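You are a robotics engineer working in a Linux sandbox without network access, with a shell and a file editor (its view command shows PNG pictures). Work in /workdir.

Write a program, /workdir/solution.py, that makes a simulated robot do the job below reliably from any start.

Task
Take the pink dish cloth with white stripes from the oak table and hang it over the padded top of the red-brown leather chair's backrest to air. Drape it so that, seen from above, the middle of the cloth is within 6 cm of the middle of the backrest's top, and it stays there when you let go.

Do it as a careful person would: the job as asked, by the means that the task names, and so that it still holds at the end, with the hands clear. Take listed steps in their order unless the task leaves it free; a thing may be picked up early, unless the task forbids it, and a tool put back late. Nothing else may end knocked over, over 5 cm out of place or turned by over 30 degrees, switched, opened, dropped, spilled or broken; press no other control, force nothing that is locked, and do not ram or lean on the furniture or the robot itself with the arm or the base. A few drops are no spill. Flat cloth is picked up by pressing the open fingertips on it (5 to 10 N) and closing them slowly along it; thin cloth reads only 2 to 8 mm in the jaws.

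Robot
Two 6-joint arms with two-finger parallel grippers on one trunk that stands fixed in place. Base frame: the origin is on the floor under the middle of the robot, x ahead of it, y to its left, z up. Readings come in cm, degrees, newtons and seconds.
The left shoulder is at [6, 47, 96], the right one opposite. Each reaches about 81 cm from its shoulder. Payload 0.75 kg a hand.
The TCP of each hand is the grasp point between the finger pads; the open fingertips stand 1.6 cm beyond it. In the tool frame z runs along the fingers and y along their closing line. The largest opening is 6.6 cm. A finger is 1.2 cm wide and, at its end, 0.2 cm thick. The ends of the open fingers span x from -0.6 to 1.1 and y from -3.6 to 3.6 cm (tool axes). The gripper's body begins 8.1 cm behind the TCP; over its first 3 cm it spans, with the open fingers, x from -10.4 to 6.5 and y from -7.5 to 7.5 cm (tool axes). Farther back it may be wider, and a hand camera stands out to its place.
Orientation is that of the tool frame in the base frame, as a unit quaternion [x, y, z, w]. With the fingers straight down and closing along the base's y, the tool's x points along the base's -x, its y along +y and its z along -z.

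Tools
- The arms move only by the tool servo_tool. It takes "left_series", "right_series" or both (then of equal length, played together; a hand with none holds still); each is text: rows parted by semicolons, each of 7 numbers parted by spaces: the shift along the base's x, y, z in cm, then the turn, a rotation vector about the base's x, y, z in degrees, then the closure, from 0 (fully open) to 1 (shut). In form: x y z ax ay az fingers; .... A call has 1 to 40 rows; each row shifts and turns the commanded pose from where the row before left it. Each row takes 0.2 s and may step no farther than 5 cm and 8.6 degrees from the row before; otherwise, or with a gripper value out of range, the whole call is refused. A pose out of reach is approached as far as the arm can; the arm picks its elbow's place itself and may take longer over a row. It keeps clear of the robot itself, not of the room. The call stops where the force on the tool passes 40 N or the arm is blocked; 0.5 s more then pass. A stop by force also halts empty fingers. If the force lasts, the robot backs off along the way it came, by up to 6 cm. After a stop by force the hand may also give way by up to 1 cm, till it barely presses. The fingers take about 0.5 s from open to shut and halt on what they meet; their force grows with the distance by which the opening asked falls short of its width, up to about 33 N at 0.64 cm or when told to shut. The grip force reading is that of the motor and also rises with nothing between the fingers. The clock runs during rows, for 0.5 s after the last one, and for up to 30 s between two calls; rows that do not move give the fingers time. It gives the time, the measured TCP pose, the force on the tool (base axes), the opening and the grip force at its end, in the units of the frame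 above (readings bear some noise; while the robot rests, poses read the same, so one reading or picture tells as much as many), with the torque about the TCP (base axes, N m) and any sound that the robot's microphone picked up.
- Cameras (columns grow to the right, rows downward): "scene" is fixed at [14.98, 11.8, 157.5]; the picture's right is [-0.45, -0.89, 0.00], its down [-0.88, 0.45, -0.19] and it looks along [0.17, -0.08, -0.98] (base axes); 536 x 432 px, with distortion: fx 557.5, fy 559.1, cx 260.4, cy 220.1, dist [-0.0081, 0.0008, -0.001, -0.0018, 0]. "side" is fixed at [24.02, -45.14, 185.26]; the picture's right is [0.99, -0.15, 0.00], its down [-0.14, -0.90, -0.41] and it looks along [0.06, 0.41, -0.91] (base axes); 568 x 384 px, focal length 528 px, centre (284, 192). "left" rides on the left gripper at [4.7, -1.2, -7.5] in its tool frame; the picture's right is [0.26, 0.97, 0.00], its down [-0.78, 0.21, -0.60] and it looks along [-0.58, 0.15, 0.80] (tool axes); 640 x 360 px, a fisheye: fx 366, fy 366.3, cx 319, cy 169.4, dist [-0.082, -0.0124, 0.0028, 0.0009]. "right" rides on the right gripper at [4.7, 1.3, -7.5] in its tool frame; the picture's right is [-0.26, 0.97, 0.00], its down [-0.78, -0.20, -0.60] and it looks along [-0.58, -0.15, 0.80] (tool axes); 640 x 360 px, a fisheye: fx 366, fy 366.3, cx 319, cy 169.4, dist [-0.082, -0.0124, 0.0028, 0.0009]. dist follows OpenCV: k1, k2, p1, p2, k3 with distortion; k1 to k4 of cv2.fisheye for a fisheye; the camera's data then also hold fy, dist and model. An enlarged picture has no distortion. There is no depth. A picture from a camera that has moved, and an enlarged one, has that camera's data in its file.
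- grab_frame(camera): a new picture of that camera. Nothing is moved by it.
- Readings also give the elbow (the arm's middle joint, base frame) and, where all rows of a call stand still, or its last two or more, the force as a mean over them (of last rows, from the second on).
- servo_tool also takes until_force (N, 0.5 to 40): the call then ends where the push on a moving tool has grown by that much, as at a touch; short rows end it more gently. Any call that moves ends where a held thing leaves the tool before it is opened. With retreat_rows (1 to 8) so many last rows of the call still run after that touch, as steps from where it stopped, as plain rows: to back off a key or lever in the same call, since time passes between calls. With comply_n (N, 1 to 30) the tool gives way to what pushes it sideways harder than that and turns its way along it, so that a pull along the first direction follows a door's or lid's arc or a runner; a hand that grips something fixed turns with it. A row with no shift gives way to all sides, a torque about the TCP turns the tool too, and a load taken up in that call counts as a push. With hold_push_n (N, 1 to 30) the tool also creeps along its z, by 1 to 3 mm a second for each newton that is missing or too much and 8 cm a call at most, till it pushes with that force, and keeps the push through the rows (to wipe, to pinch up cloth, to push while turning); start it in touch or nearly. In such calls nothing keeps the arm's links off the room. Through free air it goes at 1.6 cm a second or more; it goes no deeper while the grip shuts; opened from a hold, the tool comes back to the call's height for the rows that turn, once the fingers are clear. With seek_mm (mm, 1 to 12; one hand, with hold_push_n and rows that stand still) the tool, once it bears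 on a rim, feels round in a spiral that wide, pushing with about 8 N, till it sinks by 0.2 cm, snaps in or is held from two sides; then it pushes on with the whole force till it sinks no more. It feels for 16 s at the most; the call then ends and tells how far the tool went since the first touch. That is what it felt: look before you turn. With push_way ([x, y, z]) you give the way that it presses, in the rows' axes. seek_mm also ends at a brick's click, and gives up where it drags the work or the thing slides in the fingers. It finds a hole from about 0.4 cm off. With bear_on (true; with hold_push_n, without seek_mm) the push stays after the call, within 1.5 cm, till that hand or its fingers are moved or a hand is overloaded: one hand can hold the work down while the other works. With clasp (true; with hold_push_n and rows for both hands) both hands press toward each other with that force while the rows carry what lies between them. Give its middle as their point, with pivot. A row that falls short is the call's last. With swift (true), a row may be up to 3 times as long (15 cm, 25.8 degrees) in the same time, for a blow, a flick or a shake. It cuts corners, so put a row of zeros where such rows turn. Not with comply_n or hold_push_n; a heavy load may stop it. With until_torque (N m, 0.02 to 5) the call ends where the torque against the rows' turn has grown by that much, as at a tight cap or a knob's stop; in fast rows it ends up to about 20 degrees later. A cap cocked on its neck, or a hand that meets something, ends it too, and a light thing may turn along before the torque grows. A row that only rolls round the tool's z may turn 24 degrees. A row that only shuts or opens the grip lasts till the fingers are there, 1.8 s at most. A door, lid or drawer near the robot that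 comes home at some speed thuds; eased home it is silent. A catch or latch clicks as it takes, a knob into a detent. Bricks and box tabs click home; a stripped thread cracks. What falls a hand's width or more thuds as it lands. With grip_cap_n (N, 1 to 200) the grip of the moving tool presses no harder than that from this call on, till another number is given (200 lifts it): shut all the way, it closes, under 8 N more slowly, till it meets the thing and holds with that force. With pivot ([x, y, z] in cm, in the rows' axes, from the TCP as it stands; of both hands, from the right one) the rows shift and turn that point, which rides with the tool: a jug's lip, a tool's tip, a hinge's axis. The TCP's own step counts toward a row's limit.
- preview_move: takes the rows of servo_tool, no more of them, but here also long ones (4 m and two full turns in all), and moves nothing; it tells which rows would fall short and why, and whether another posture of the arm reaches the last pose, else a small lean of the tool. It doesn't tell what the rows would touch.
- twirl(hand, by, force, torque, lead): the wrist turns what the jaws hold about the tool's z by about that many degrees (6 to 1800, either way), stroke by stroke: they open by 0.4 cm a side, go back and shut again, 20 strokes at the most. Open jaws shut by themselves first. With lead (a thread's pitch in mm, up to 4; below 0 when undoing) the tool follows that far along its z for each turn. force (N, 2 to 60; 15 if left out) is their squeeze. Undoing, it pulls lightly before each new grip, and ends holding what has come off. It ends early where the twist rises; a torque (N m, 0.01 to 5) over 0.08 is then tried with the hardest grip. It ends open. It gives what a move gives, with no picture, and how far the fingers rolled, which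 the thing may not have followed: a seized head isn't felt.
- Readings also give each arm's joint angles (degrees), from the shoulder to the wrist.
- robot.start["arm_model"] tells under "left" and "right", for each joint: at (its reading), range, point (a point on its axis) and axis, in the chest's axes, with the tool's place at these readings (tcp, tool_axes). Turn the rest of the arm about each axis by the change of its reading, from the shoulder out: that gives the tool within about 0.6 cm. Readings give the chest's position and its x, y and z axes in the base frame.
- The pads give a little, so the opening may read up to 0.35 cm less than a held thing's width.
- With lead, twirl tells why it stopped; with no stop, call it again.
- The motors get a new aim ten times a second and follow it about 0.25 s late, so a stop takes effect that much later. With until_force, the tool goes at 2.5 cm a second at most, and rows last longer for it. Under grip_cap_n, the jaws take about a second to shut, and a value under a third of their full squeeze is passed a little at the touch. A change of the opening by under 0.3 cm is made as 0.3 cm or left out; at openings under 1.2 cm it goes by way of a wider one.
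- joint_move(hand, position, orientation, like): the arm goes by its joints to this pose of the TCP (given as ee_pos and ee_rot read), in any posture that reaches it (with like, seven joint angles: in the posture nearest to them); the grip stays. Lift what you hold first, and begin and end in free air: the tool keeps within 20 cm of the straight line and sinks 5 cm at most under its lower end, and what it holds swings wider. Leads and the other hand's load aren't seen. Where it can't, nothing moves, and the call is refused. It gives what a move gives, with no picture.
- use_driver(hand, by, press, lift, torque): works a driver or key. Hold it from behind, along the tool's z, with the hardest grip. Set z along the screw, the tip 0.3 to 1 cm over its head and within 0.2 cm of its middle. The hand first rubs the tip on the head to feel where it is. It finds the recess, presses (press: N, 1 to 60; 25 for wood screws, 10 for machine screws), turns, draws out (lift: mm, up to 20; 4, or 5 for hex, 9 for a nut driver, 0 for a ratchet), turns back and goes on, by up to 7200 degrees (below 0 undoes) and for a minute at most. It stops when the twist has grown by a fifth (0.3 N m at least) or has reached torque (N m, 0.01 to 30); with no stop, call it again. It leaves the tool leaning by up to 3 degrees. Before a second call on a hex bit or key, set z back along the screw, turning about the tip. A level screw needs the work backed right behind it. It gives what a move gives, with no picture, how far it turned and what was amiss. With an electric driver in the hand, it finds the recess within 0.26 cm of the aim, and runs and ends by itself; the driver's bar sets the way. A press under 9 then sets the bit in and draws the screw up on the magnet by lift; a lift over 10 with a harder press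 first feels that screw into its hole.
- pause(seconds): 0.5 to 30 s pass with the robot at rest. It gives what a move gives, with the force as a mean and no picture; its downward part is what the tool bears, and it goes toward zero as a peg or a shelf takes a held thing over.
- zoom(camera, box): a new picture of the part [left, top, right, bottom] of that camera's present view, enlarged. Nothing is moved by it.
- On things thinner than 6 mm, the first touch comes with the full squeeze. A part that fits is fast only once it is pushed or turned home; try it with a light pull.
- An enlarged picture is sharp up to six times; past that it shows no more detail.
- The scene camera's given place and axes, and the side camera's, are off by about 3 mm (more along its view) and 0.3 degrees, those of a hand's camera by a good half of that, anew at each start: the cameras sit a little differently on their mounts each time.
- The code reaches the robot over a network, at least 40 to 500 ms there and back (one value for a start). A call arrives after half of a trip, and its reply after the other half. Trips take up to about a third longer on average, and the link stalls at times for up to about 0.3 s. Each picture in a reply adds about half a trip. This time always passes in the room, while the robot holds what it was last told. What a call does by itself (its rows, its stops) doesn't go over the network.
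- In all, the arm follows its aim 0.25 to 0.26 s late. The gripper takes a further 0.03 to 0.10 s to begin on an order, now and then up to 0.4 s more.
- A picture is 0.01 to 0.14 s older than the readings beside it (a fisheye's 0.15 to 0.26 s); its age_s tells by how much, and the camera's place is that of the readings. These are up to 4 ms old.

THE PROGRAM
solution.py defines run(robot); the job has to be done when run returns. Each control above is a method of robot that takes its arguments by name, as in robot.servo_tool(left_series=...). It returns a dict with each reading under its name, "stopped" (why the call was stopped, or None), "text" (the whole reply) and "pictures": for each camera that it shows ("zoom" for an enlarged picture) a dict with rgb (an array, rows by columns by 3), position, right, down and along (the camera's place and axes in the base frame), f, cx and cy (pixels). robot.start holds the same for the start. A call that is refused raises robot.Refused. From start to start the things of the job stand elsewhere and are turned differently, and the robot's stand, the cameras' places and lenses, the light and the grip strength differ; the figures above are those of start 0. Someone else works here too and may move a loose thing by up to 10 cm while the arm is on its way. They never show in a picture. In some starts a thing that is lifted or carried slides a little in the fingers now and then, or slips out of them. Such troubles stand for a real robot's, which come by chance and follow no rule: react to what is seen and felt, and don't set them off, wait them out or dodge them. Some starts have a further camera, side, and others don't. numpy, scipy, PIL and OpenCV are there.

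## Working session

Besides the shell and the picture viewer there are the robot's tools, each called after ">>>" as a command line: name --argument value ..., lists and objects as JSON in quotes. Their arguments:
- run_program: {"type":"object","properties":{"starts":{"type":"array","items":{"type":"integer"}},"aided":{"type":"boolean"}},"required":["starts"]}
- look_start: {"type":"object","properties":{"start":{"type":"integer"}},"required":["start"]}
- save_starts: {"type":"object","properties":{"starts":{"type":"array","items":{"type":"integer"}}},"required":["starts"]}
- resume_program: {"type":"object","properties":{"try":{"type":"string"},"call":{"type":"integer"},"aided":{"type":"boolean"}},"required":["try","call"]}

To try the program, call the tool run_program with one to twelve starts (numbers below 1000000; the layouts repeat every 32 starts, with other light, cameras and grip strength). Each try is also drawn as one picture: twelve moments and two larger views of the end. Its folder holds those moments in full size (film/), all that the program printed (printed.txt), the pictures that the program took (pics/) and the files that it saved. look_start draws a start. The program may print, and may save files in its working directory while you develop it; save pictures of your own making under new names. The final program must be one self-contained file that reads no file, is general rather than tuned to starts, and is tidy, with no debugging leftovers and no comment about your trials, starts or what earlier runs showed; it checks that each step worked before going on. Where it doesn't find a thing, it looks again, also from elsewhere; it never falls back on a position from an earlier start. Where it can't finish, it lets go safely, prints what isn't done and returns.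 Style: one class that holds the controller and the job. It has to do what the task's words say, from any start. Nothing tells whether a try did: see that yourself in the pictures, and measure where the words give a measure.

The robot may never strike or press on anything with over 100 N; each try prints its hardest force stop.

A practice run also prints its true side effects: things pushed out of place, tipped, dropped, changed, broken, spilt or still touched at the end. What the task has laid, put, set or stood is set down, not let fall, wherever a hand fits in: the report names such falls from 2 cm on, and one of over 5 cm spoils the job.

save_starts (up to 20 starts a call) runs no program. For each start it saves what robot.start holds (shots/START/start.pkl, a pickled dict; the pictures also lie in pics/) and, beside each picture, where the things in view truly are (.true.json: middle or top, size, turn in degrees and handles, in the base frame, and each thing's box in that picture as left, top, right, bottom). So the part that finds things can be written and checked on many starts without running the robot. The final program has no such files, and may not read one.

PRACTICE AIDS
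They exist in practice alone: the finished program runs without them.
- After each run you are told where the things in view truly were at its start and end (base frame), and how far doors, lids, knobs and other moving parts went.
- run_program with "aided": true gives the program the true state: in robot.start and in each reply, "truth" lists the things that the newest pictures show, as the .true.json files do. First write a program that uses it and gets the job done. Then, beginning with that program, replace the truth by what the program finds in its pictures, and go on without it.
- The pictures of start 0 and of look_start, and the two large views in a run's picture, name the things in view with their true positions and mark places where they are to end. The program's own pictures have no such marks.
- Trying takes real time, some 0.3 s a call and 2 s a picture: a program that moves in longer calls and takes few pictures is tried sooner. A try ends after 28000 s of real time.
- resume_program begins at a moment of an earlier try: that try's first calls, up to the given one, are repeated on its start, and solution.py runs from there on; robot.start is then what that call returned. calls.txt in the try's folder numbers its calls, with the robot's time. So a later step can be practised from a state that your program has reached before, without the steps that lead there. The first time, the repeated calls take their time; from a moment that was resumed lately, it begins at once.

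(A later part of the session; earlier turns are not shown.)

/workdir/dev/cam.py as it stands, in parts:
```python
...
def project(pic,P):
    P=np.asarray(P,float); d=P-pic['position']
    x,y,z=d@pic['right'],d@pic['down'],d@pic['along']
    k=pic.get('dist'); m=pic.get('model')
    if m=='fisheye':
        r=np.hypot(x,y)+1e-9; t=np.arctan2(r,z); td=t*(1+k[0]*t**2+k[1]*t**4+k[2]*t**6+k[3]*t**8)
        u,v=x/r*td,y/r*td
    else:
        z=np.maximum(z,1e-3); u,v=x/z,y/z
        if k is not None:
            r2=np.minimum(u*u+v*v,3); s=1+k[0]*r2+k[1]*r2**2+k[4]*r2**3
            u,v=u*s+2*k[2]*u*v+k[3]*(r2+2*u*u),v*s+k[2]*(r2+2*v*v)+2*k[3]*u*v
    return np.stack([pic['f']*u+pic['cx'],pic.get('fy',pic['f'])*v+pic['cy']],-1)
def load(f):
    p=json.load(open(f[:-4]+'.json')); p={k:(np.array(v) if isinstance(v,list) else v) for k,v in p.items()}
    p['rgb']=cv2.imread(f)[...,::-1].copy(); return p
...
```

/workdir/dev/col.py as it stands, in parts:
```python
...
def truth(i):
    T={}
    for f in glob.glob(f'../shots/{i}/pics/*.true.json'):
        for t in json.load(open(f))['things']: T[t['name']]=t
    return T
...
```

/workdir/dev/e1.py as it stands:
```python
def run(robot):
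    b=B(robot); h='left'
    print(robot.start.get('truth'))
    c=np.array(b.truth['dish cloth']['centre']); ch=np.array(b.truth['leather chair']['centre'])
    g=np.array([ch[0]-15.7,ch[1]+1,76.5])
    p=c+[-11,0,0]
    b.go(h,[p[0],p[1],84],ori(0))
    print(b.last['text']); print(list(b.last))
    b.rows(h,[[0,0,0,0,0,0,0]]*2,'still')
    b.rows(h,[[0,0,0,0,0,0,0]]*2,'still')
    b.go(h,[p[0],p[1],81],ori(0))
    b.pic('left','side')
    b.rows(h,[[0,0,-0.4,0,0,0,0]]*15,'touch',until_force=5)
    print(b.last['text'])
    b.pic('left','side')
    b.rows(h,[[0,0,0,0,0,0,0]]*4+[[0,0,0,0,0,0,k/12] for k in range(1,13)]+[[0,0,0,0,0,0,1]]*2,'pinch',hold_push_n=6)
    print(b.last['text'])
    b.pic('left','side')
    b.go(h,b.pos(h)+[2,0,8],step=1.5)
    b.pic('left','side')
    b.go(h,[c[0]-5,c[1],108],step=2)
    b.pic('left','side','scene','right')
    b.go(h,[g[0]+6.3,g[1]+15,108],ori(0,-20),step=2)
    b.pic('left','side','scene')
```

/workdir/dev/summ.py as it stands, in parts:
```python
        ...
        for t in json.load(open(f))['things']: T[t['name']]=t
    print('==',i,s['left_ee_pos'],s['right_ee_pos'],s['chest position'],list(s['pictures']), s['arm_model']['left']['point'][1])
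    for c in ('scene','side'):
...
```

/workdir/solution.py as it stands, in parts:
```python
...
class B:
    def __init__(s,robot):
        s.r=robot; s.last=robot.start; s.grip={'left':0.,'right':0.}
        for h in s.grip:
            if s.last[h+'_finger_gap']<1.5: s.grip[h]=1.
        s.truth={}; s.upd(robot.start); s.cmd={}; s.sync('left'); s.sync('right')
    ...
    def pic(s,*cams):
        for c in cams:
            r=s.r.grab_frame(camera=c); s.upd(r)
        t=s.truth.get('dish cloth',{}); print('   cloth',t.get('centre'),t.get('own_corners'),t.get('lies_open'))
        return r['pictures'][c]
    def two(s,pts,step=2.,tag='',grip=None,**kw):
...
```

View /workdir/dev/m.png

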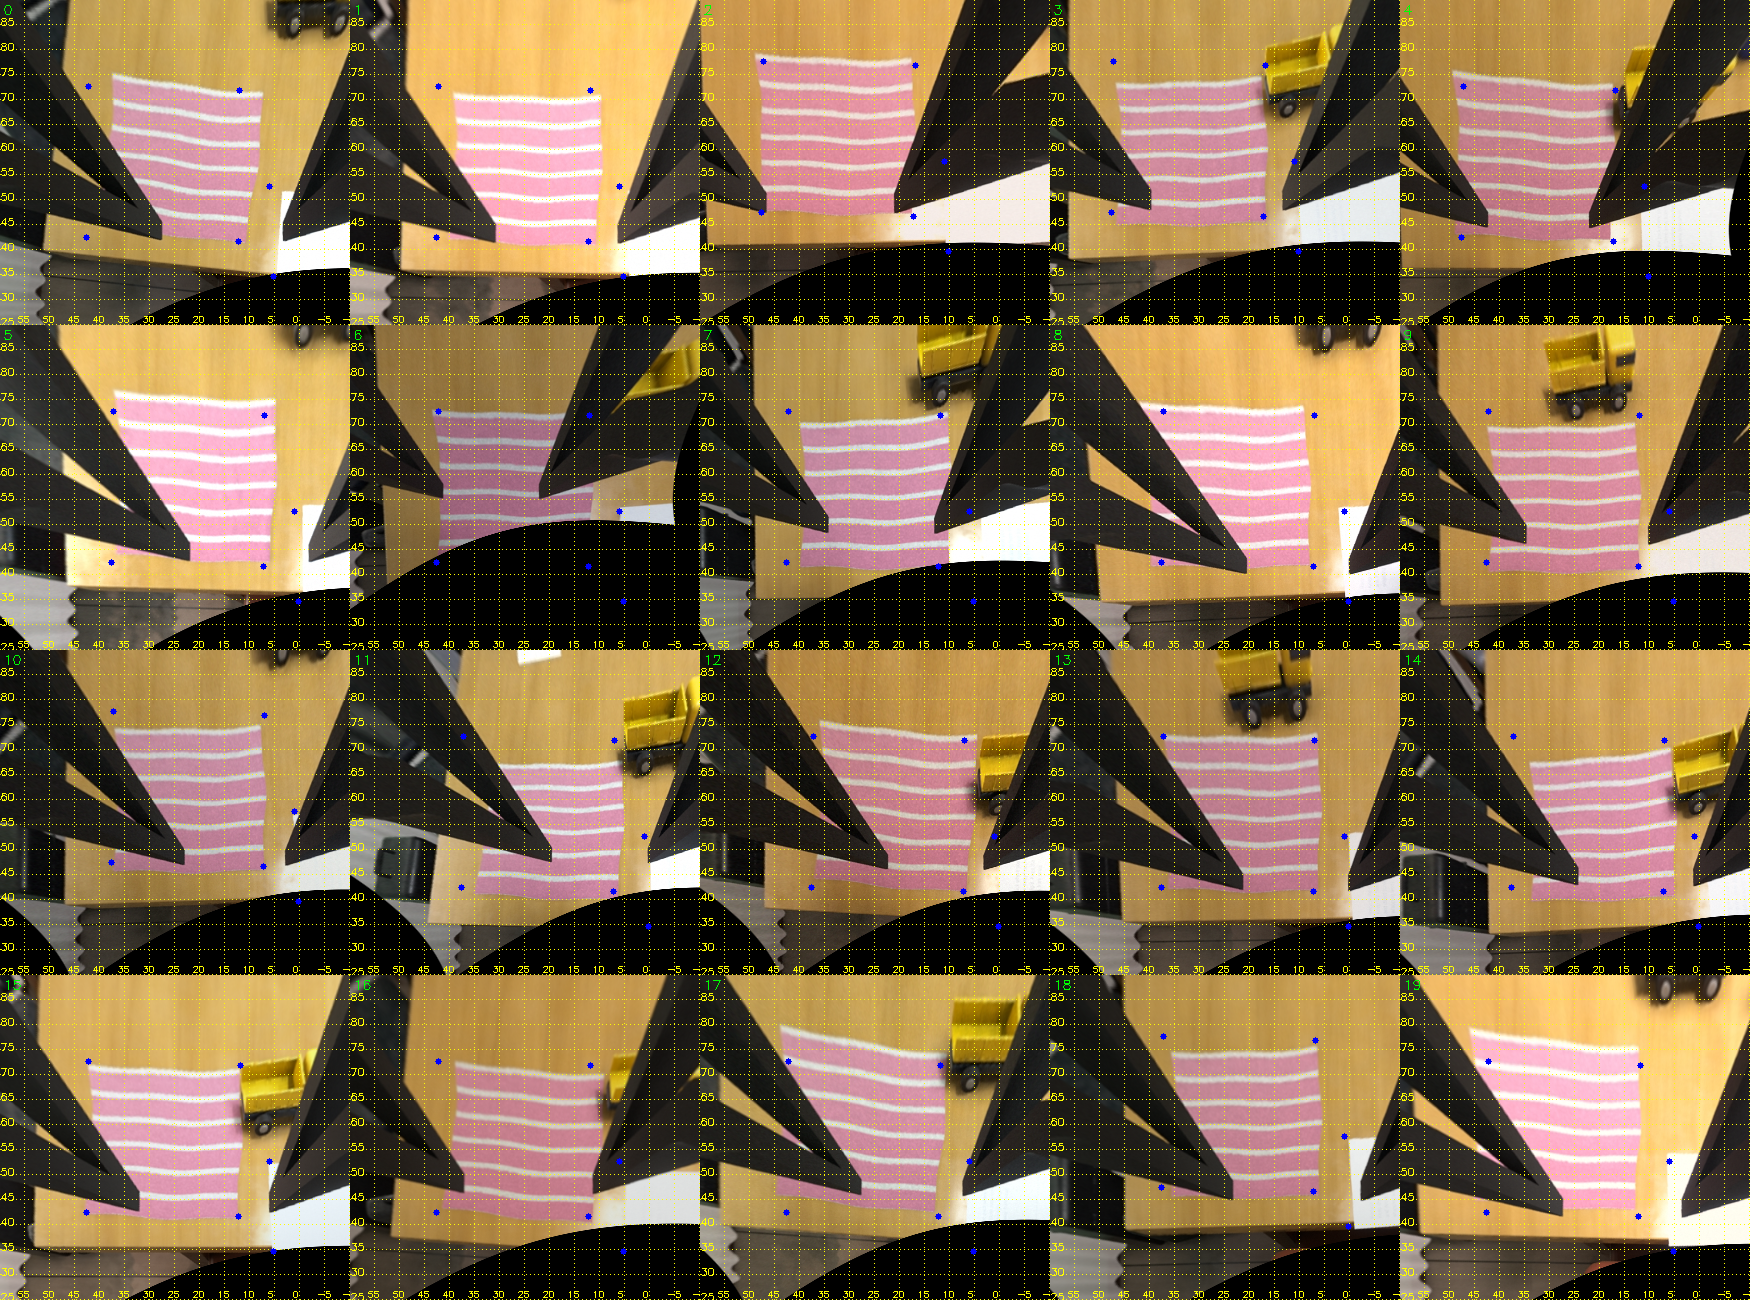

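```bash
cd /workdir; cat > dev/main.py <<'E'
"""Hang the pink dish cloth over the backrest of the leather chair."""
import cv2
import numpy as np
from scipy.spatial.transform import Rotation

HANDS = ("left", "right")
SIDE = {"left": 1.0, "right": -1.0}
OTHER = {"left": "right", "right": "left"}
UP = np.array([0.0, 0.0, 1.0])

# The robot (cm, degrees).
FINGERS_DOWN = Rotation.from_quat([0, 1, 0, 0])
TIP = np.array([0.8, 0.0, 1.6])  # between the fingertips, in the tool frame
WRIST = np.array([0.0, 0.0, -20.0])  # the wrist joint, in the tool frame
WRIST_REACH = 58.6
HALF_OPENING = 3.3
MAX_LEAN_ON_TABLE = 48
MAX_LEAN_IN_AIR = 72
DECK_EDGE_X = 18.0

# The sizes of the things (cm).
TABLE_TOP = 76.0
BACKREST_TOP = 76.5
BACKREST_THICKNESS = 10.0
BACKREST_LENGTH = 48.0
OUTLINE_HEIGHT = 72.0
CLOTH_SIDE = 30.0


class Setback(Exception):
    pass


class ClothHanger:
    def __init__(self, robot):
        self.robot = robot
        self.state = robot.start
        chest = np.array(robot.start["chest position"])
        self.shoulder = {h: chest + [6.0, 47.0 * SIDE[h], 0.0] for h in HANDS}
        self.closure = {h: 0.0 for h in HANDS}
        self.aim = {h: self.pose(h) for h in HANDS}
        self.backrest = None

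    # ------------------------------------------------------------ geometry

    @staticmethod
    def unit(vector):
        return np.asarray(vector, float) / np.linalg.norm(vector)

    @staticmethod
    def left_of(direction):
        return np.array([-direction[1], direction[0]])

    @staticmethod
    def heading(direction):
        return np.degrees(np.arctan2(direction[1], direction[0]))

    @staticmethod
    def direction(heading):
        return np.array([np.cos(np.radians(heading)), np.sin(np.radians(heading))])

    @staticmethod
    def attitude(heading, lean=0.0):
        """Fingers down, leaning toward the heading and closing across it."""
        return Rotation.from_euler("ZY", [heading, -lean], degrees=True) * FINGERS_DOWN

    def reaching_attitude(self, hand, tip, closing, max_lean, min_lean=0):
        """The most upright attitude that reaches the tip and closes about along `closing`."""
        wanted = self.heading(closing) - 90 * SIDE[hand]
        offset = np.asarray(tip) - self.shoulder[hand]
        headings, leans = np.meshgrid(np.linspace(wanted, self.heading(offset), 31),
                                      np.arange(min_lean, max_lean + 1))
        sin, cos = np.sin(np.radians(leans)), np.cos(np.radians(leans))
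        across, _, along = TIP - WRIST
        back = along * sin - across * cos
        distance = np.linalg.norm([offset[0] - back * np.cos(np.radians(headings)),
                                   offset[1] - back * np.sin(np.radians(headings)),
                                   offset[2] + along * cos + across * sin], axis=0)
        shortfall = np.maximum(distance - WRIST_REACH, 0)
        best = np.argmin(1000 * shortfall + leans + 0.01 * (headings - wanted) ** 2)
        return self.attitude(headings.flat[best], leans.flat[best]), shortfall.flat[best]

    # -------------------------------------------------------------- motion

    def pose(self, hand):
        return np.array(self.state[hand + "_ee_pos"]), Rotation.from_quat(self.state[hand + "_ee_rot"])

    def tip(self, hand):
        position, attitude = self.pose(hand)
        return position + attitude.apply(TIP)

    def holds(self, hand):
        return self.closure[hand] == 1 and self.state[hand + "_finger_gap"] > 0.05

    def servo(self, rows, **options):
        series = {hand + "_series": ";".join(" ".join(f"{v:.3f}" for v in row) for row in hand_rows)
                  for hand, hand_rows in rows.items()}
        self.state = self.robot.servo_tool(**series, **options)
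        for hand, hand_rows in rows.items():
            position, attitude = self.aim[hand]
            for row in hand_rows:
                position = position + row[:3]
                attitude = Rotation.from_rotvec(row[3:6], degrees=True) * attitude
            self.aim[hand] = self.pose(hand) if self.state["stopped"] or options else (position, attitude)
        return not self.state["stopped"]

    def move(self, *waypoints, step=3.0, **options):
        """Pass through waypoints {hand: (fingertip place, attitude)}; False if stopped."""
        rows = {hand: [] for hand in waypoints[0]}
        aim = dict(self.aim)
        for waypoint in waypoints:
            legs = {}
            for hand, (tip, attitude) in waypoint.items():
                position = np.asarray(tip, float) - attitude.apply(TIP)
                legs[hand] = np.r_[position - aim[hand][0], (attitude * aim[hand][1].inv()).as_rotvec(degrees=True)]
                aim[hand] = position, attitude
            count = 1 + int(max(max(np.linalg.norm(leg[:3]) / step, np.linalg.norm(leg[3:]) / 7) for leg in legs.values()))
            for hand, leg in legs.items():
                rows[hand] += [np.r_[leg / count, self.closure[hand]]] * count
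        total = len(next(iter(rows.values())))
        return all(self.servo({hand: rows[hand][first:first + 40] for hand in rows}, **options)
                   for first in range(0, total, 40))

    def shift(self, hands, offset, step=1.5, **options):
        return self.move({h: (self.aim[h][0] + self.aim[h][1].apply(TIP) + offset, self.aim[h][1]) for h in hands},
                         step=step, **options)

    def settle(self, waypoint, tolerance=0.5):
        """Make up for the sag and friction of the joints."""
        for _ in range(2):
            if all(np.linalg.norm(self.tip(h) - tip) < tolerance for h, (tip, _) in waypoint.items()):
                break
            for hand in waypoint:
                attitude = self.aim[hand][1]
                self.aim[hand] = self.tip(hand) - attitude.apply(TIP), attitude
            self.move(waypoint, step=1.0)

    def set_fingers(self, hands, *closures, **options):
        self.closure.update({hand: closures[-1] for hand in hands})
        return self.servo({hand: [np.r_[np.zeros(6), c] for c in closures] for hand in hands}, **options)

    def park(self, hands=HANDS):
        rise = {h: (np.r_[self.tip(h)[:2], max(self.tip(h)[2], TABLE_TOP + 18)], self.aim[h][1]) for h in hands}
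        aside = {h: ([28.0, 42.0 * SIDE[h], TABLE_TOP + 24], self.attitude(-30 * SIDE[h])) for h in hands}
        self.move(rise, aside)

    # -------------------------------------------------------------- vision

    def picture(self, camera):
        return self.robot.grab_frame(camera=camera)["pictures"][camera]

    @staticmethod
    def project(picture, points):
        rays = points - picture["position"]
        x, y, z = (rays @ picture[axis] for axis in ("right", "down", "along"))
        k = picture.get("dist", np.zeros(5))
        if picture.get("model") == "fisheye":
            radius = np.hypot(x, y) + 1e-9
            angle = np.minimum(np.arctan2(radius, z), 1.5)
            scale = angle * np.polyval([*k[3::-1], 1], angle ** 2) / radius
            u, v = x * scale, y * scale
        else:
            x, y = (np.clip(c / np.maximum(z, 1e-3), -2, 2) for c in (x, y))
            r2 = x * x + y * y
            scale = np.polyval([k[4], k[1], k[0], 1], r2)
            u = x * scale + 2 * k[2] * x * y + k[3] * (r2 + 2 * x * x)
            v = y * scale + 2 * k[3] * x * y + k[2] * (r2 + 2 * y * y)
        return picture["f"] * u + picture["cx"], picture.get("fy", picture["f"]) * v + picture["cy"]

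    def top_view(self, picture, height, centre=(50.0, 0.0), half=(45.0, 70.0), cell=0.25):
        """The picture laid on a level plane: each cell's place and what colour it shows."""
        x, y = np.meshgrid(*(c + np.arange(-h, h, cell) for c, h in zip(centre, half)), indexing="ij")
        u, v = self.project(picture, np.dstack([x, y, np.full_like(x, height)]))
        rgb = cv2.GaussianBlur(np.asarray(picture["rgb"], np.float32) / 255, (0, 0), 0.8)
        rgb = cv2.remap(rgb, u.astype(np.float32), v.astype(np.float32), cv2.INTER_LINEAR)
        hue, saturation, value = cv2.split(cv2.cvtColor(rgb, cv2.COLOR_RGB2HSV))
        hue = (hue + 180) % 360 - 180
        return {
            "xy": np.dstack([x, y]),
            "cell": cell,
            "value": value,
            "pink": (hue > -55) & (hue < 0) & (saturation > 0.15) & (saturation < 0.65) & (value > 0.33),
            "leather": (hue > 2) & (hue < 22) & (saturation > 0.38) & (value > 0.12),
            "oak": (hue > 24) & (hue < 58) & (saturation > 0.25) & (value > 0.3),
        }

    @staticmethod
    def morph(mask, operation, size, cell):
        width = int(size / cell) | 1
        kernel = cv2.getStructuringElement(cv2.MORPH_ELLIPSE, (width, width))
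        return cv2.morphologyEx(mask.astype(np.uint8), operation, kernel) > 0

    def patch(self, mask, cell, bridge):
        """The largest patch of a mask, without specks and with gaps up to `bridge` closed."""
        mask = self.morph(self.morph(mask, cv2.MORPH_OPEN, 0.8, cell), cv2.MORPH_CLOSE, bridge, cell)
        count, labels, stats, _ = cv2.connectedComponentsWithStats(mask.astype(np.uint8))
        return labels == 1 + np.argmax(stats[1:, cv2.CC_STAT_AREA]) if count > 1 else mask

    def find_backrest(self, picture):
        """The middle of the backrest's top and its direction toward the table, or None."""
        view = self.top_view(picture, OUTLINE_HEIGHT)
        leather = self.patch(view["leather"], view["cell"], 3.0)
        if leather.sum() * view["cell"] ** 2 < 100:
            return None
        lit = view["leather"] & (view["value"] > 0.68 * np.percentile(view["value"][leather], 80))
        points = view["xy"][self.patch(lit, view["cell"], 3.0)]
        if len(points) * view["cell"] ** 2 < 100:
            return None
        _, size, angle = cv2.minAreaRect(points.astype(np.float32))
        front = self.direction(angle + (90 if size[0] > size[1] else 0))
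        front *= np.sign(front[0])
        along = points @ self.left_of(front)
        slices = [points[abs(along - s) < 0.5] for s in np.arange(along.min() + 5, along.max() - 5)]
        edge = np.array([p[np.argmax(p @ front)] for p in slices if len(p)], np.float32)
        if len(edge) < 12:
            return None
        line = cv2.fitLine(edge, cv2.DIST_L1, 0, 0.01, 0.01).ravel().astype(float)
        front = self.left_of(line[:2])
        front *= np.sign(front[0])
        along = points @ self.left_of(front)
        middle = (along.min() + along.max()) / 2
        hidden = BACKREST_LENGTH - np.ptp(along)
        if hidden > 3 and self.backrest is not None:
            middle = np.clip(self.backrest[0] @ self.left_of(front), middle - hidden / 2, middle + hidden / 2)
        elif abs(hidden) > 6:
            return None
        return (line[2:] @ front - BACKREST_THICKNESS / 2) * front + middle * self.left_of(front), front

    def find_cloth(self, picture):
        view = self.top_view(picture, TABLE_TOP)
        mask = self.patch(view["pink"], view["cell"], 3.0)
        points = view["xy"][mask]
        area = len(points) * view["cell"] ** 2
        if area < 25:
            return None
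        box = cv2.minAreaRect(points.astype(np.float32))
        outline = cv2.contourArea(cv2.convexHull(points.astype(np.float32)))
        flat = min(box[1]) > 0.75 * CLOTH_SIDE and outline > 0.8 * np.prod(box[1])
        inward = self.direction((box[2] + 45) % 90 - 45)
        corners = {h: points[np.argmin(points @ (inward - SIDE[h] * self.left_of(inward)))] for h in HANDS}
        return {"points": points, "middle": points.mean(axis=0), "area": area, "flat": flat,
                "inward": inward, "corners": corners}

    def find_corner(self, hand, side, expected, inward, height):
        """Where the cloth's near edge and that side's edge meet, seen from close by."""
        view = self.top_view(self.picture(hand), height, expected, (14.0, 14.0), 0.1)
        points = view["xy"][self.morph(view["pink"], cv2.MORPH_OPEN, 0.5, view["cell"])]
        if len(points) * view["cell"] ** 2 < 8:
            return None
        axes = np.array([inward, -SIDE[side] * self.left_of(inward)])
        local = points @ axes.T
        near = local[local.sum(axis=1) < local.sum(axis=1).min() + 8]
        return np.percentile(near, 0.5, axis=0) @ axes

    # ----------------------------------------------------------------- job

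    def look_down_at(self, hand, place):
        heading = self.heading(place - self.shoulder[hand][:2])
        attitude = self.attitude(heading - 14 * SIDE[hand])
        self.move({hand: (np.r_[place - 25 * self.direction(heading), TABLE_TOP + 32], attitude)})
        return self.picture(hand)

    def survey(self):
        self.park()
        scene = self.picture("scene")
        self.backrest = self.find_backrest(scene)
        view = self.top_view(scene, OUTLINE_HEIGHT)
        table = view["xy"][self.patch(view["oak"], view["cell"], 1.0)]
        self.table_edge = np.percentile(table[:, 0], 0.3)
        cloth = self.find_cloth(scene) or self.find_cloth(self.picture("left"))
        for _ in range(3):
            seen = cloth["middle"]
            cloth = self.find_cloth(self.look_down_at("left", seen))
            if np.linalg.norm(cloth["middle"] - seen) < 5:
                break
        return cloth

    def corner_grip(self, hand, side, corner, inward):
        """Fingertip place and attitude for a pinch just inside a corner, and the lack of reach."""
        sideways = -SIDE[side] * self.left_of(inward)
        closing = inward
        for _ in range(3):
            place = (corner + inward * (1.0 + HALF_OPENING * abs(closing @ inward))
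                     + sideways * max(2.3, 1.3 + HALF_OPENING * abs(closing @ sideways)))
            tip = np.r_[place, TABLE_TOP]
            attitude, shortfall = self.reaching_attitude(hand, tip, inward, MAX_LEAN_ON_TABLE)
            closing = attitude.apply([0, 1, 0])[:2]
        return tip, attitude, shortfall

    def press(self, hand, *closures):
        return self.set_fingers([hand], *closures, hold_push_n=5, push_way=[0, 0, -1])

    def pinch_corner(self, hand, side, corner, inward):
        tip, attitude, _ = self.corner_grip(hand, side, corner, inward)
        behind = np.r_[self.unit(attitude.apply([1, 0, 0])[:2]), 0]
        if self.closure[hand]:
            self.set_fingers([hand], 0.0)
        self.move({hand: (tip + 7 * behind + 16 * UP, attitude)}, {hand: (tip + 7 * behind + 6 * UP, attitude)})
        corner = self.find_corner(hand, side, corner, inward, TABLE_TOP)
        for _ in range(4):
            if corner is None:
                raise Setback("the cloth's corner is not where it was")
            tip, attitude, shortfall = self.corner_grip(hand, side, corner, inward)
            if shortfall > 1.2:
                raise Setback("the cloth's corner is out of reach")
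            self.move({hand: (tip + 4 * UP, attitude)}, {hand: (tip + 1.0 * UP, attitude)}, step=1.2)
            self.press(hand, *[0.0] * 5)
            touch = self.tip(hand)
            corner = self.find_corner(hand, side, corner, inward, touch[2])
            if corner is not None:
                miss = self.corner_grip(hand, side, corner, inward)[0] - touch
                if np.linalg.norm(miss[:2]) < 0.9:
                    break
            self.shift([hand], 4 * UP)
        else:
            raise Setback("the fingertips do not land on the corner")
        self.press(hand, *np.linspace(0, 1, 11), 1.0, 1.0)
        if not self.holds(hand):
            raise Setback("the pinch caught no cloth")
        return corner

    def draw_closer(self, side, cloth):
        hand, inward = OTHER[side], cloth["inward"]
        corner = self.pinch_corner(hand, side, cloth["corners"][side], inward)
        goal = corner.copy()
        while self.corner_grip(side, side, goal + 0.5 * self.unit(goal - self.shoulder[side][:2]), inward)[2] > 0:
            goal += [-0.25 * (goal[0] > self.table_edge + 1.0), 0.125 * SIDE[side]]
        self.shift([hand], 2.5 * UP)
        attitude = self.aim[hand][1]
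        place = self.corner_grip(hand, side, goal, inward)[0]
        self.move({hand: (place + 2.5 * UP, attitude)}, {hand: (place + 0.5 * UP, attitude)}, step=0.8)
        self.press(hand, 1.0, 1.0, 1.0, *np.linspace(1, 0, 8))
        self.shift([hand], 8 * UP)

    def edge_pose(self, middle, height, facing, span, min_lean=5):
        pose = {}
        for hand in HANDS:
            tip = np.r_[middle + SIDE[hand] * span / 2 * self.left_of(facing), height]
            pose[hand] = tip, self.reaching_attitude(hand, tip, facing, MAX_LEAN_IN_AIR, min_lean)[0]
        return pose

    def carry(self, *waypoints, step=1.5):
        arrived = self.move(*waypoints, step=step)
        if not all(self.holds(hand) for hand in waypoints[0]):
            raise Setback("the cloth slipped out of the fingers")
        if not arrived:
            raise Setback("the arm was stopped")

    def drape(self):
        left, right = (self.tip(hand)[:2] for hand in HANDS)
        start, span = (left + right) / 2, np.linalg.norm(left - right) - 1.2
        facing = -self.left_of(self.unit(left - right))
        hang = CLOTH_SIDE - 2 * HALF_OPENING - 0.5
        clear = BACKREST_TOP + hang + 5
        self.carry(*(self.edge_pose(start, z, facing, span) for z in np.linspace(TABLE_TOP + 5, clear, 5)))
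        self.backrest = self.find_backrest(self.picture("scene")) or self.backrest
        middle, front = self.backrest
        half = BACKREST_THICKNESS / 2

        def at(ahead, above):
            return self.edge_pose(middle + ahead * front, BACKREST_TOP + above, front, span)

        before = middle + 14 * front
        self.carry(*(self.edge_pose(start + t * (before - start), clear, self.unit(facing + t * (front - facing)), span)
                     for t in np.linspace(0.2, 1, 5)), step=2.0)
        self.settle(at(14, hang + 4), 1.0)
        behind = -half - min((middle[0] - half - DECK_EDGE_X) / 2, 3.0)
        self.carry(at(half, hang + 2.5), at(behind - 2, hang + 1.5), at(behind - 1, hang - 2), at(behind, hang - 6),
                   at(behind, 11), step=1.0)
        gap = half + 1.9
        self.carry(at(0, 7), at(gap + 2.5, 3.5), at(gap, 3.5), at(gap, 1.5), step=1.0)
        self.settle(at(gap, 1.0), 0.4)
        self.carry(at(gap, -3.2), step=0.6)
        self.set_fingers(HANDS, 0.85, 0.85, 0.85)
        self.shift(HANDS, 12 * UP, step=1.0)
        self.park()
        self.picture("scene")

    def run(self):
        try:
            for _ in range(3):
                cloth = self.survey()
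                lack = {h: self.corner_grip(h, h, cloth["corners"][h], cloth["inward"])[2] for h in HANDS}
                far = max(HANDS, key=lambda h: np.linalg.norm(cloth["corners"][h] - self.shoulder[h][:2]))
                if lack[far] > 0.5:
                    self.draw_closer(far, cloth)
                    continue
                for hand in (far, OTHER[far]):
                    self.pinch_corner(hand, hand, cloth["corners"][hand], cloth["inward"])
                self.drape()
                break
        except Setback as setback:
            print("Not done:", setback)


def run(robot):
    ClothHanger(robot).run()
E
cat > dev/dbg.py <<'E'


# ---- development wrapper
np.set_printoptions(precision=1, suppress=True, linewidth=200)
def _fmt(v):
    if isinstance(v, dict): return {k: _fmt(x) for k, x in v.items() if k not in ('points', 'rgb', 'xy')} if 'rgb' not in v else 'pic'
    if isinstance(v, (tuple, list)): return [_fmt(x) for x in v]
    if isinstance(v, np.ndarray): return np.round(v.astype(float), 2).tolist() if v.size < 10 else v.shape
    if isinstance(v, (float, np.floating)): return round(float(v), 2)
    if isinstance(v, np.bool_): return bool(v)
    if isinstance(v, Rotation): return np.round((v * FINGERS_DOWN.inv()).as_euler('ZYX', degrees=True)).tolist()
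    return v
def _wrap(name):
    f = getattr(ClothHanger, name)
    def g(self, *a, **k):
        if not name.startswith(('find', 'check', 'judge')): print('>>', name, _fmt(a))
        r = f(self, *a, **k)
        if r is not None or name.startswith('find'): print('  ', name, '=', _fmt(r))
        return r
    setattr(ClothHanger, name, g)
for _n in list(vars(ClothHanger)):
    if _n.startswith(('find', 'pinch', 'draw', 'drape', 'survey', 'check', 'judge', 'tuck', 'lay', 'let_go')): _wrap(_n)
_servo = ClothHanger.servo
def _s(self, rows, **o):
    r = _servo(self, rows, **o)
    print('     t%.0f n%d' % (self.state['time'], len(list(rows.values())[0])), *['%s aim%s tip%s %s F%s g%.2f' % (h[0], self.aim[h][0] + self.aim[h][1].apply(TIP), self.tip(h), _fmt(self.pose(h)[1]), np.round(self.state[h + '_ft_force']), self.state[h + '_finger_gap']) for h in rows], 'PUSH' if 'hold_push_n' in o else '', ('STOP ' + self.state['stopped'][:110]) if self.state['stopped'] else '', *[l for l in self.state['text'].split('\n') if 'sound' in l or 'heard' in l])
    if EXTRA and len(rows) == 2 and min(self.closure.values()) > .5 and self.tip('left')[2] < 79 and self.tip('left')[0] < self.backrest[0][0] + 9 and self.closure['left'] == 1:
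        self.picture('left'); self.picture('right')
    return r
ClothHanger.servo = _s
def _p(self, camera):
    r = self.robot.grab_frame(camera=camera)
    t = [x for x in r.get('truth') or [] if x['name'] == 'dish cloth']
    print('     pic', camera, *([t[0]['centre'], t[0].get('own_corners')] if t else []))
    return r['pictures'][camera]
ClothHanger.picture = _p
EXTRA = True
def run(robot):
    import contextlib, io, traceback
    out = io.StringIO()
    with contextlib.redirect_stdout(out):
        try: ClothHanger(robot).run()
        except Exception: traceback.print_exc(file=out)
    open('log.txt', 'w').write(out.getvalue())
    print('\n'.join(l[:150] for l in out.getvalue().split('\n') if l and l[0] not in ' >'))
E
cat dev/main.py dev/dbg.py > solution.py
cd dev; cat > t1.py <<'E'
import pickle,time; from main import *; from col import truth
class R: pass
for i in range(20):
    r=R(); r.start=pickle.load(open(f'../shots/{i}/start.pkl','rb')); c=ClothHanger(r); T=truth(i)
    g=np.array(T['leather chair']['centre'][:2])-[15,0]
    t=time.time(); b=c.find_backrest(r.start['pictures']['scene']); t=time.time()-t
    view=c.top_view(r.start['pictures']['scene'],72); tb=view['xy'][c.patch(view['oak'],.25,1)]
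    cl=c.find_cloth(r.start['pictures']['left']); oc=np.array(T['dish cloth']['own_corners'])[:,:2]
    print(i,b and (b[0]-g,round(c.heading(b[1]),1)),'%.2fs'%t,'edge %.1f'%(np.percentile(tb[:,0],.3)-g[0]),cl['flat'],cl['area'],round(c.heading(cl['inward'])),cl['corners']['left']-oc[1],cl['corners']['right']-oc[2])
E
python3 t1.py
```

```text
0 (array([-0.5, -0.5]), np.float64(0.0)) 0.06s edge 28.0 True 727.1875 -7 [  1.2 -15. ] [ 0.  -0.8]
1 (array([0.3, 0.3]), np.float64(0.0)) 0.02s edge 10.5 True 721.25 -1 [ -0.2 -11.7] [-0.5 -0.8]
2 None 0.02s edge 9.2 True 856.4375 -1 [ 1. -1.] [1.  4.2]
3 None 0.02s edge -14.5 True 739.3125 0 [-2.  -1.5] [-0.7 -0.1]
4 (array([-0.6,  0. ]), np.float64(-0.0)) 0.02s edge 6.5 True 850.375 -3 [1.2 1. ] [0.8 1.2]
5 (array([-0.2,  0.5]), np.float64(-0.0)) 0.02s edge 22.8 False 758.6875 -1 [  0.8 -15.7] [ 1.  -0.8]
6 (array([-0.2,  0.4]), np.float64(-0.0)) 0.02s edge -6.5 True 542.375 2 [ 1.8 -0.7] [11.3 -0.3]
7 (array([-0.4, -0.5]), np.float64(-0.5)) 0.02s edge 9.3 True 772.5 0 [-0.5 -3.2] [ 0.8 -1.6]
8 (array([-0.5, -0.5]), np.float64(-0.0)) 0.02s edge 11.8 False 666.0 -1 [ -0.8 -17. ] [0.5 1.5]
9 (array([-0.7, -0.5]), np.float64(-0.0)) 0.02s edge 9.3 True 756.5 0 [-1.5 -1. ] [-0.5  0.7]
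10 (array([ 0.2, -0.5]), np.float64(0.5)) 0.02s edge 11.3 True 638.75 0 [-1.5 -0.7] [-0.5  0.5]
11 (array([-0.4,  0.1]), np.float64(-1.0)) 0.02s edge 27.8 True 558.75 0 [-1. -3.] [-1.  -0.3]
12 (array([0.3, 0.1]), np.float64(0.0)) 0.02s edge 9.5 True 745.875 -5 [ 2.2 -1. ] [ 0.3 -0. ]
13 (array([ 0.6, -0.1]), np.float64(0.0)) 0.02s edge 12.0 True 697.0625 0 [ 0. -2.] [ 0.8 -0.5]
14 (array([-0.1,  0.8]), np.float64(-0.5)) 0.02s edge 10.3 True 683.9375 1 [-2.5 -4.5] [-0.5 -2. ]
15 (array([0.3, 0.2]), np.float64(0.0)) 0.02s edge 29.5 True 741.5625 -2 [0.2 0. ] [-0.2  0.7]
16 (array([-0.2,  0.4]), np.float64(-0.0)) 0.02s edge 2.0 True 796.6875 -5 [ 1.5 -1.5] [-0.7 -0.3]
17 (array([0.1, 0.4]), np.float64(-0.0)) 0.02s edge 25.0 True 782.125 -7 [4.  1.8] [1.3 1.2]
18 (array([ 0.3, -0.4]), np.float64(0.0)) 0.02s edge 10.5 True 657.9375 2 [ -1.8 -14.5] [-0.2 -0.8]
19 (array([-0.2, -0.4]), np.float64(0.0)) 0.02s edge 10.5 False 778.375 -4 [  1.2 -15.2] [1.8 1.2]
```

```bash
cd /workdir; python3 - <<'E'
s=open('dev/main.py').read()
s=s.replace('''        corners = {h: points[np.argmin(points @ (inward - SIDE[h] * self.left_of(inward)))] for h in HANDS}
        return {"points": points, "middle": points.mean(axis=0), "area": area, "flat": flat,
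                "inward": inward, "corners": corners}
''','''        corners = {side: self.corner_of(points, side, inward, 18) for side in HANDS}
        return {"points": points, "middle": points.mean(axis=0), "area": area, "flat": flat, "inward": inward,
                "corners": corners, "room": self.room_before(view, np.mean(list(corners.values()), axis=0))}

    def corner_of(self, points, side, inward, extent):
        """Where the near edge of these points meets their left or right edge."""
        axes = np.array([inward, -SIDE[side] * self.left_of(inward)])
        local = points @ axes.T
        near = local[local.sum(axis=1) < local.sum(axis=1).min() + extent]
        return np.percentile(near, 0.5, axis=0) @ axes

    @staticmethod
    def room_before(view, place):
        """How far the bright table top goes on from this place toward the robot."""
        x, y = view["xy"][:, 0, 0], view["xy"][0, :, 1]
        profile = np.median(view["value"][x < place[0]][::-1][:, abs(y - place[1]) < 4], axis=1)
        dark = profile < 0.75 * np.median(profile[:4])
        return view["cell"] * np.argmax(np.r_[dark, True])
''')
s=s.replace('''        axes = np.array([inward, -SIDE[side] * self.left_of(inward)])
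        local = points @ axes.T
        near = local[local.sum(axis=1) < local.sum(axis=1).min() + 8]
        return np.percentile(near, 0.5, axis=0) @ axes

    # ----------------------------------------------------------------- job''','''        return self.corner_of(points, side, inward, 8)

    # ----------------------------------------------------------------- job''')
s=s.replace('''        view = self.top_view(scene, OUTLINE_HEIGHT)
        table = view["xy"][self.patch(view["oak"], view["cell"], 1.0)]
        self.table_edge = np.percentile(table[:, 0], 0.3)
''','')
s=s.replace('goal[0] > self.table_edge + 1.0','corner[0] - goal[0] < cloth["room"] - 1.5')
open('dev/main.py','w').write(s)
E
cat dev/main.py dev/dbg.py > solution.py
```

```text
(no output)
```

>>> run_program --starts '[0,2]' --aided true

```text
start 0: the program ran to its end; ended at 95 s after 41 calls; force stops 0; side effects: none; picture: runs/009_start0/film.png
truly, at the start (base frame, cm): dish cloth middle [56.9, 26.9, 76.1], its own corners [[72.8, 42.4, 76.1], [42.5, 42.7, 76.1], [41.7, 12.3, 76.1], [71.9, 12.1, 76.1]], 100% lying open; leather chair middle [41.7, 0.0, 38.2], turned 90.0 degrees; paper sheet middle [44.3, -9.1, 76.0], its own corners [[36.0, -24.3, 76.0], [54.0, -23.5, 76.0], [52.7, 6.1, 76.0], [34.7, 5.4, 76.0]], 100% lying open; glue pack middle [56.4, -24.0, 81.7], turned -65.0 degrees; plastic tub middle [57.9, -29.0, 79.8], turned -90.0 degrees; masking tape roll middle [58.7, -30.8, 79.4], turned -90.0 degrees
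truly, at the end (base frame, cm): dish cloth middle [25.9, 0.8, 73.1], its own corners [[21.6, 17.2, 64.7], [33.5, 15.5, 69.3], [34.2, -14.5, 71.1], [21.4, -13.1, 63.5]], 41% lying open; leather chair middle [41.8, 0.0, 38.2], turned 90.0 degrees; glue pack middle [56.4, -24.0, 81.7], turned -65.0 degrees; masking tape roll middle [58.7, -30.8, 79.4], turned -90.0 degrees; plastic tub middle [57.9, -29.0, 79.8], turned -90.0 degrees; paper sheet middle [44.4, -9.1, 76.0], its own corners [[36.0, -24.3, 76.0], [54.0, -23.5, 76.0], [52.7, 6.1, 76.5], [34.7, 5.4, 76.0]], 100% lying open
truly, parts that move: rear wheels turns from 0 (shut) to 360 (open) degrees: -0 at the start, -0 to -0 on the way, -0 at the end; yellow toy truck tipper bed turns from 0 (shut) to 55 (open) degrees: -0 at the start, -0 to -0 on the way, -0 at the end

start 2: the program ran to its end; ended at 18 s after 10 calls; force stops 0; side effects: dish cloth is still touched; picture: runs/009_start2/film.png
truly, at the start (base frame, cm): dish cloth middle [61.9, 31.9, 76.1], its own corners [[77.8, 47.4, 76.1], [47.5, 47.7, 76.1], [46.7, 17.3, 76.1], [76.9, 17.0, 76.1]], 100% lying open; leather chair middle [46.8, 5.0, 38.2], turned 90.0 degrees; paper sheet middle [49.3, -4.1, 76.0], its own corners [[41.0, -19.3, 76.0], [59.0, -18.5, 76.0], [57.7, 11.1, 76.0], [39.7, 10.3, 76.0]], 100% lying open; glue pack middle [61.4, -19.0, 81.7], turned -65.0 degrees; plastic tub middle [62.9, -24.0, 79.8], turned -90.0 degrees; masking tape roll middle [63.7, -25.8, 79.4], turned -90.0 degrees
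truly, at the end (base frame, cm): dish cloth middle [59.9, 31.1, 76.1], its own corners [[77.2, 44.9, 76.1], [47.1, 48.3, 76.1], [43.4, 18.1, 76.1], [73.2, 14.8, 76.1]], 100% lying open; leather chair middle [46.8, 5.0, 38.2], turned 90.0 degrees; paper sheet middle [49.3, -4.1, 76.0], its own corners [[41.0, -19.3, 76.0], [59.0, -18.5, 76.0], [57.7, 11.1, 76.0], [39.7, 10.3, 76.0]], 100% lying open; glue pack middle [61.4, -19.0, 81.7], turned -65.0 degrees; masking tape roll middle [63.7, -25.8, 79.4], turned -90.0 degrees; plastic tub middle [62.9, -24.0, 79.8], turned -90.0 degrees
Not done: the pinch caught no cloth
```

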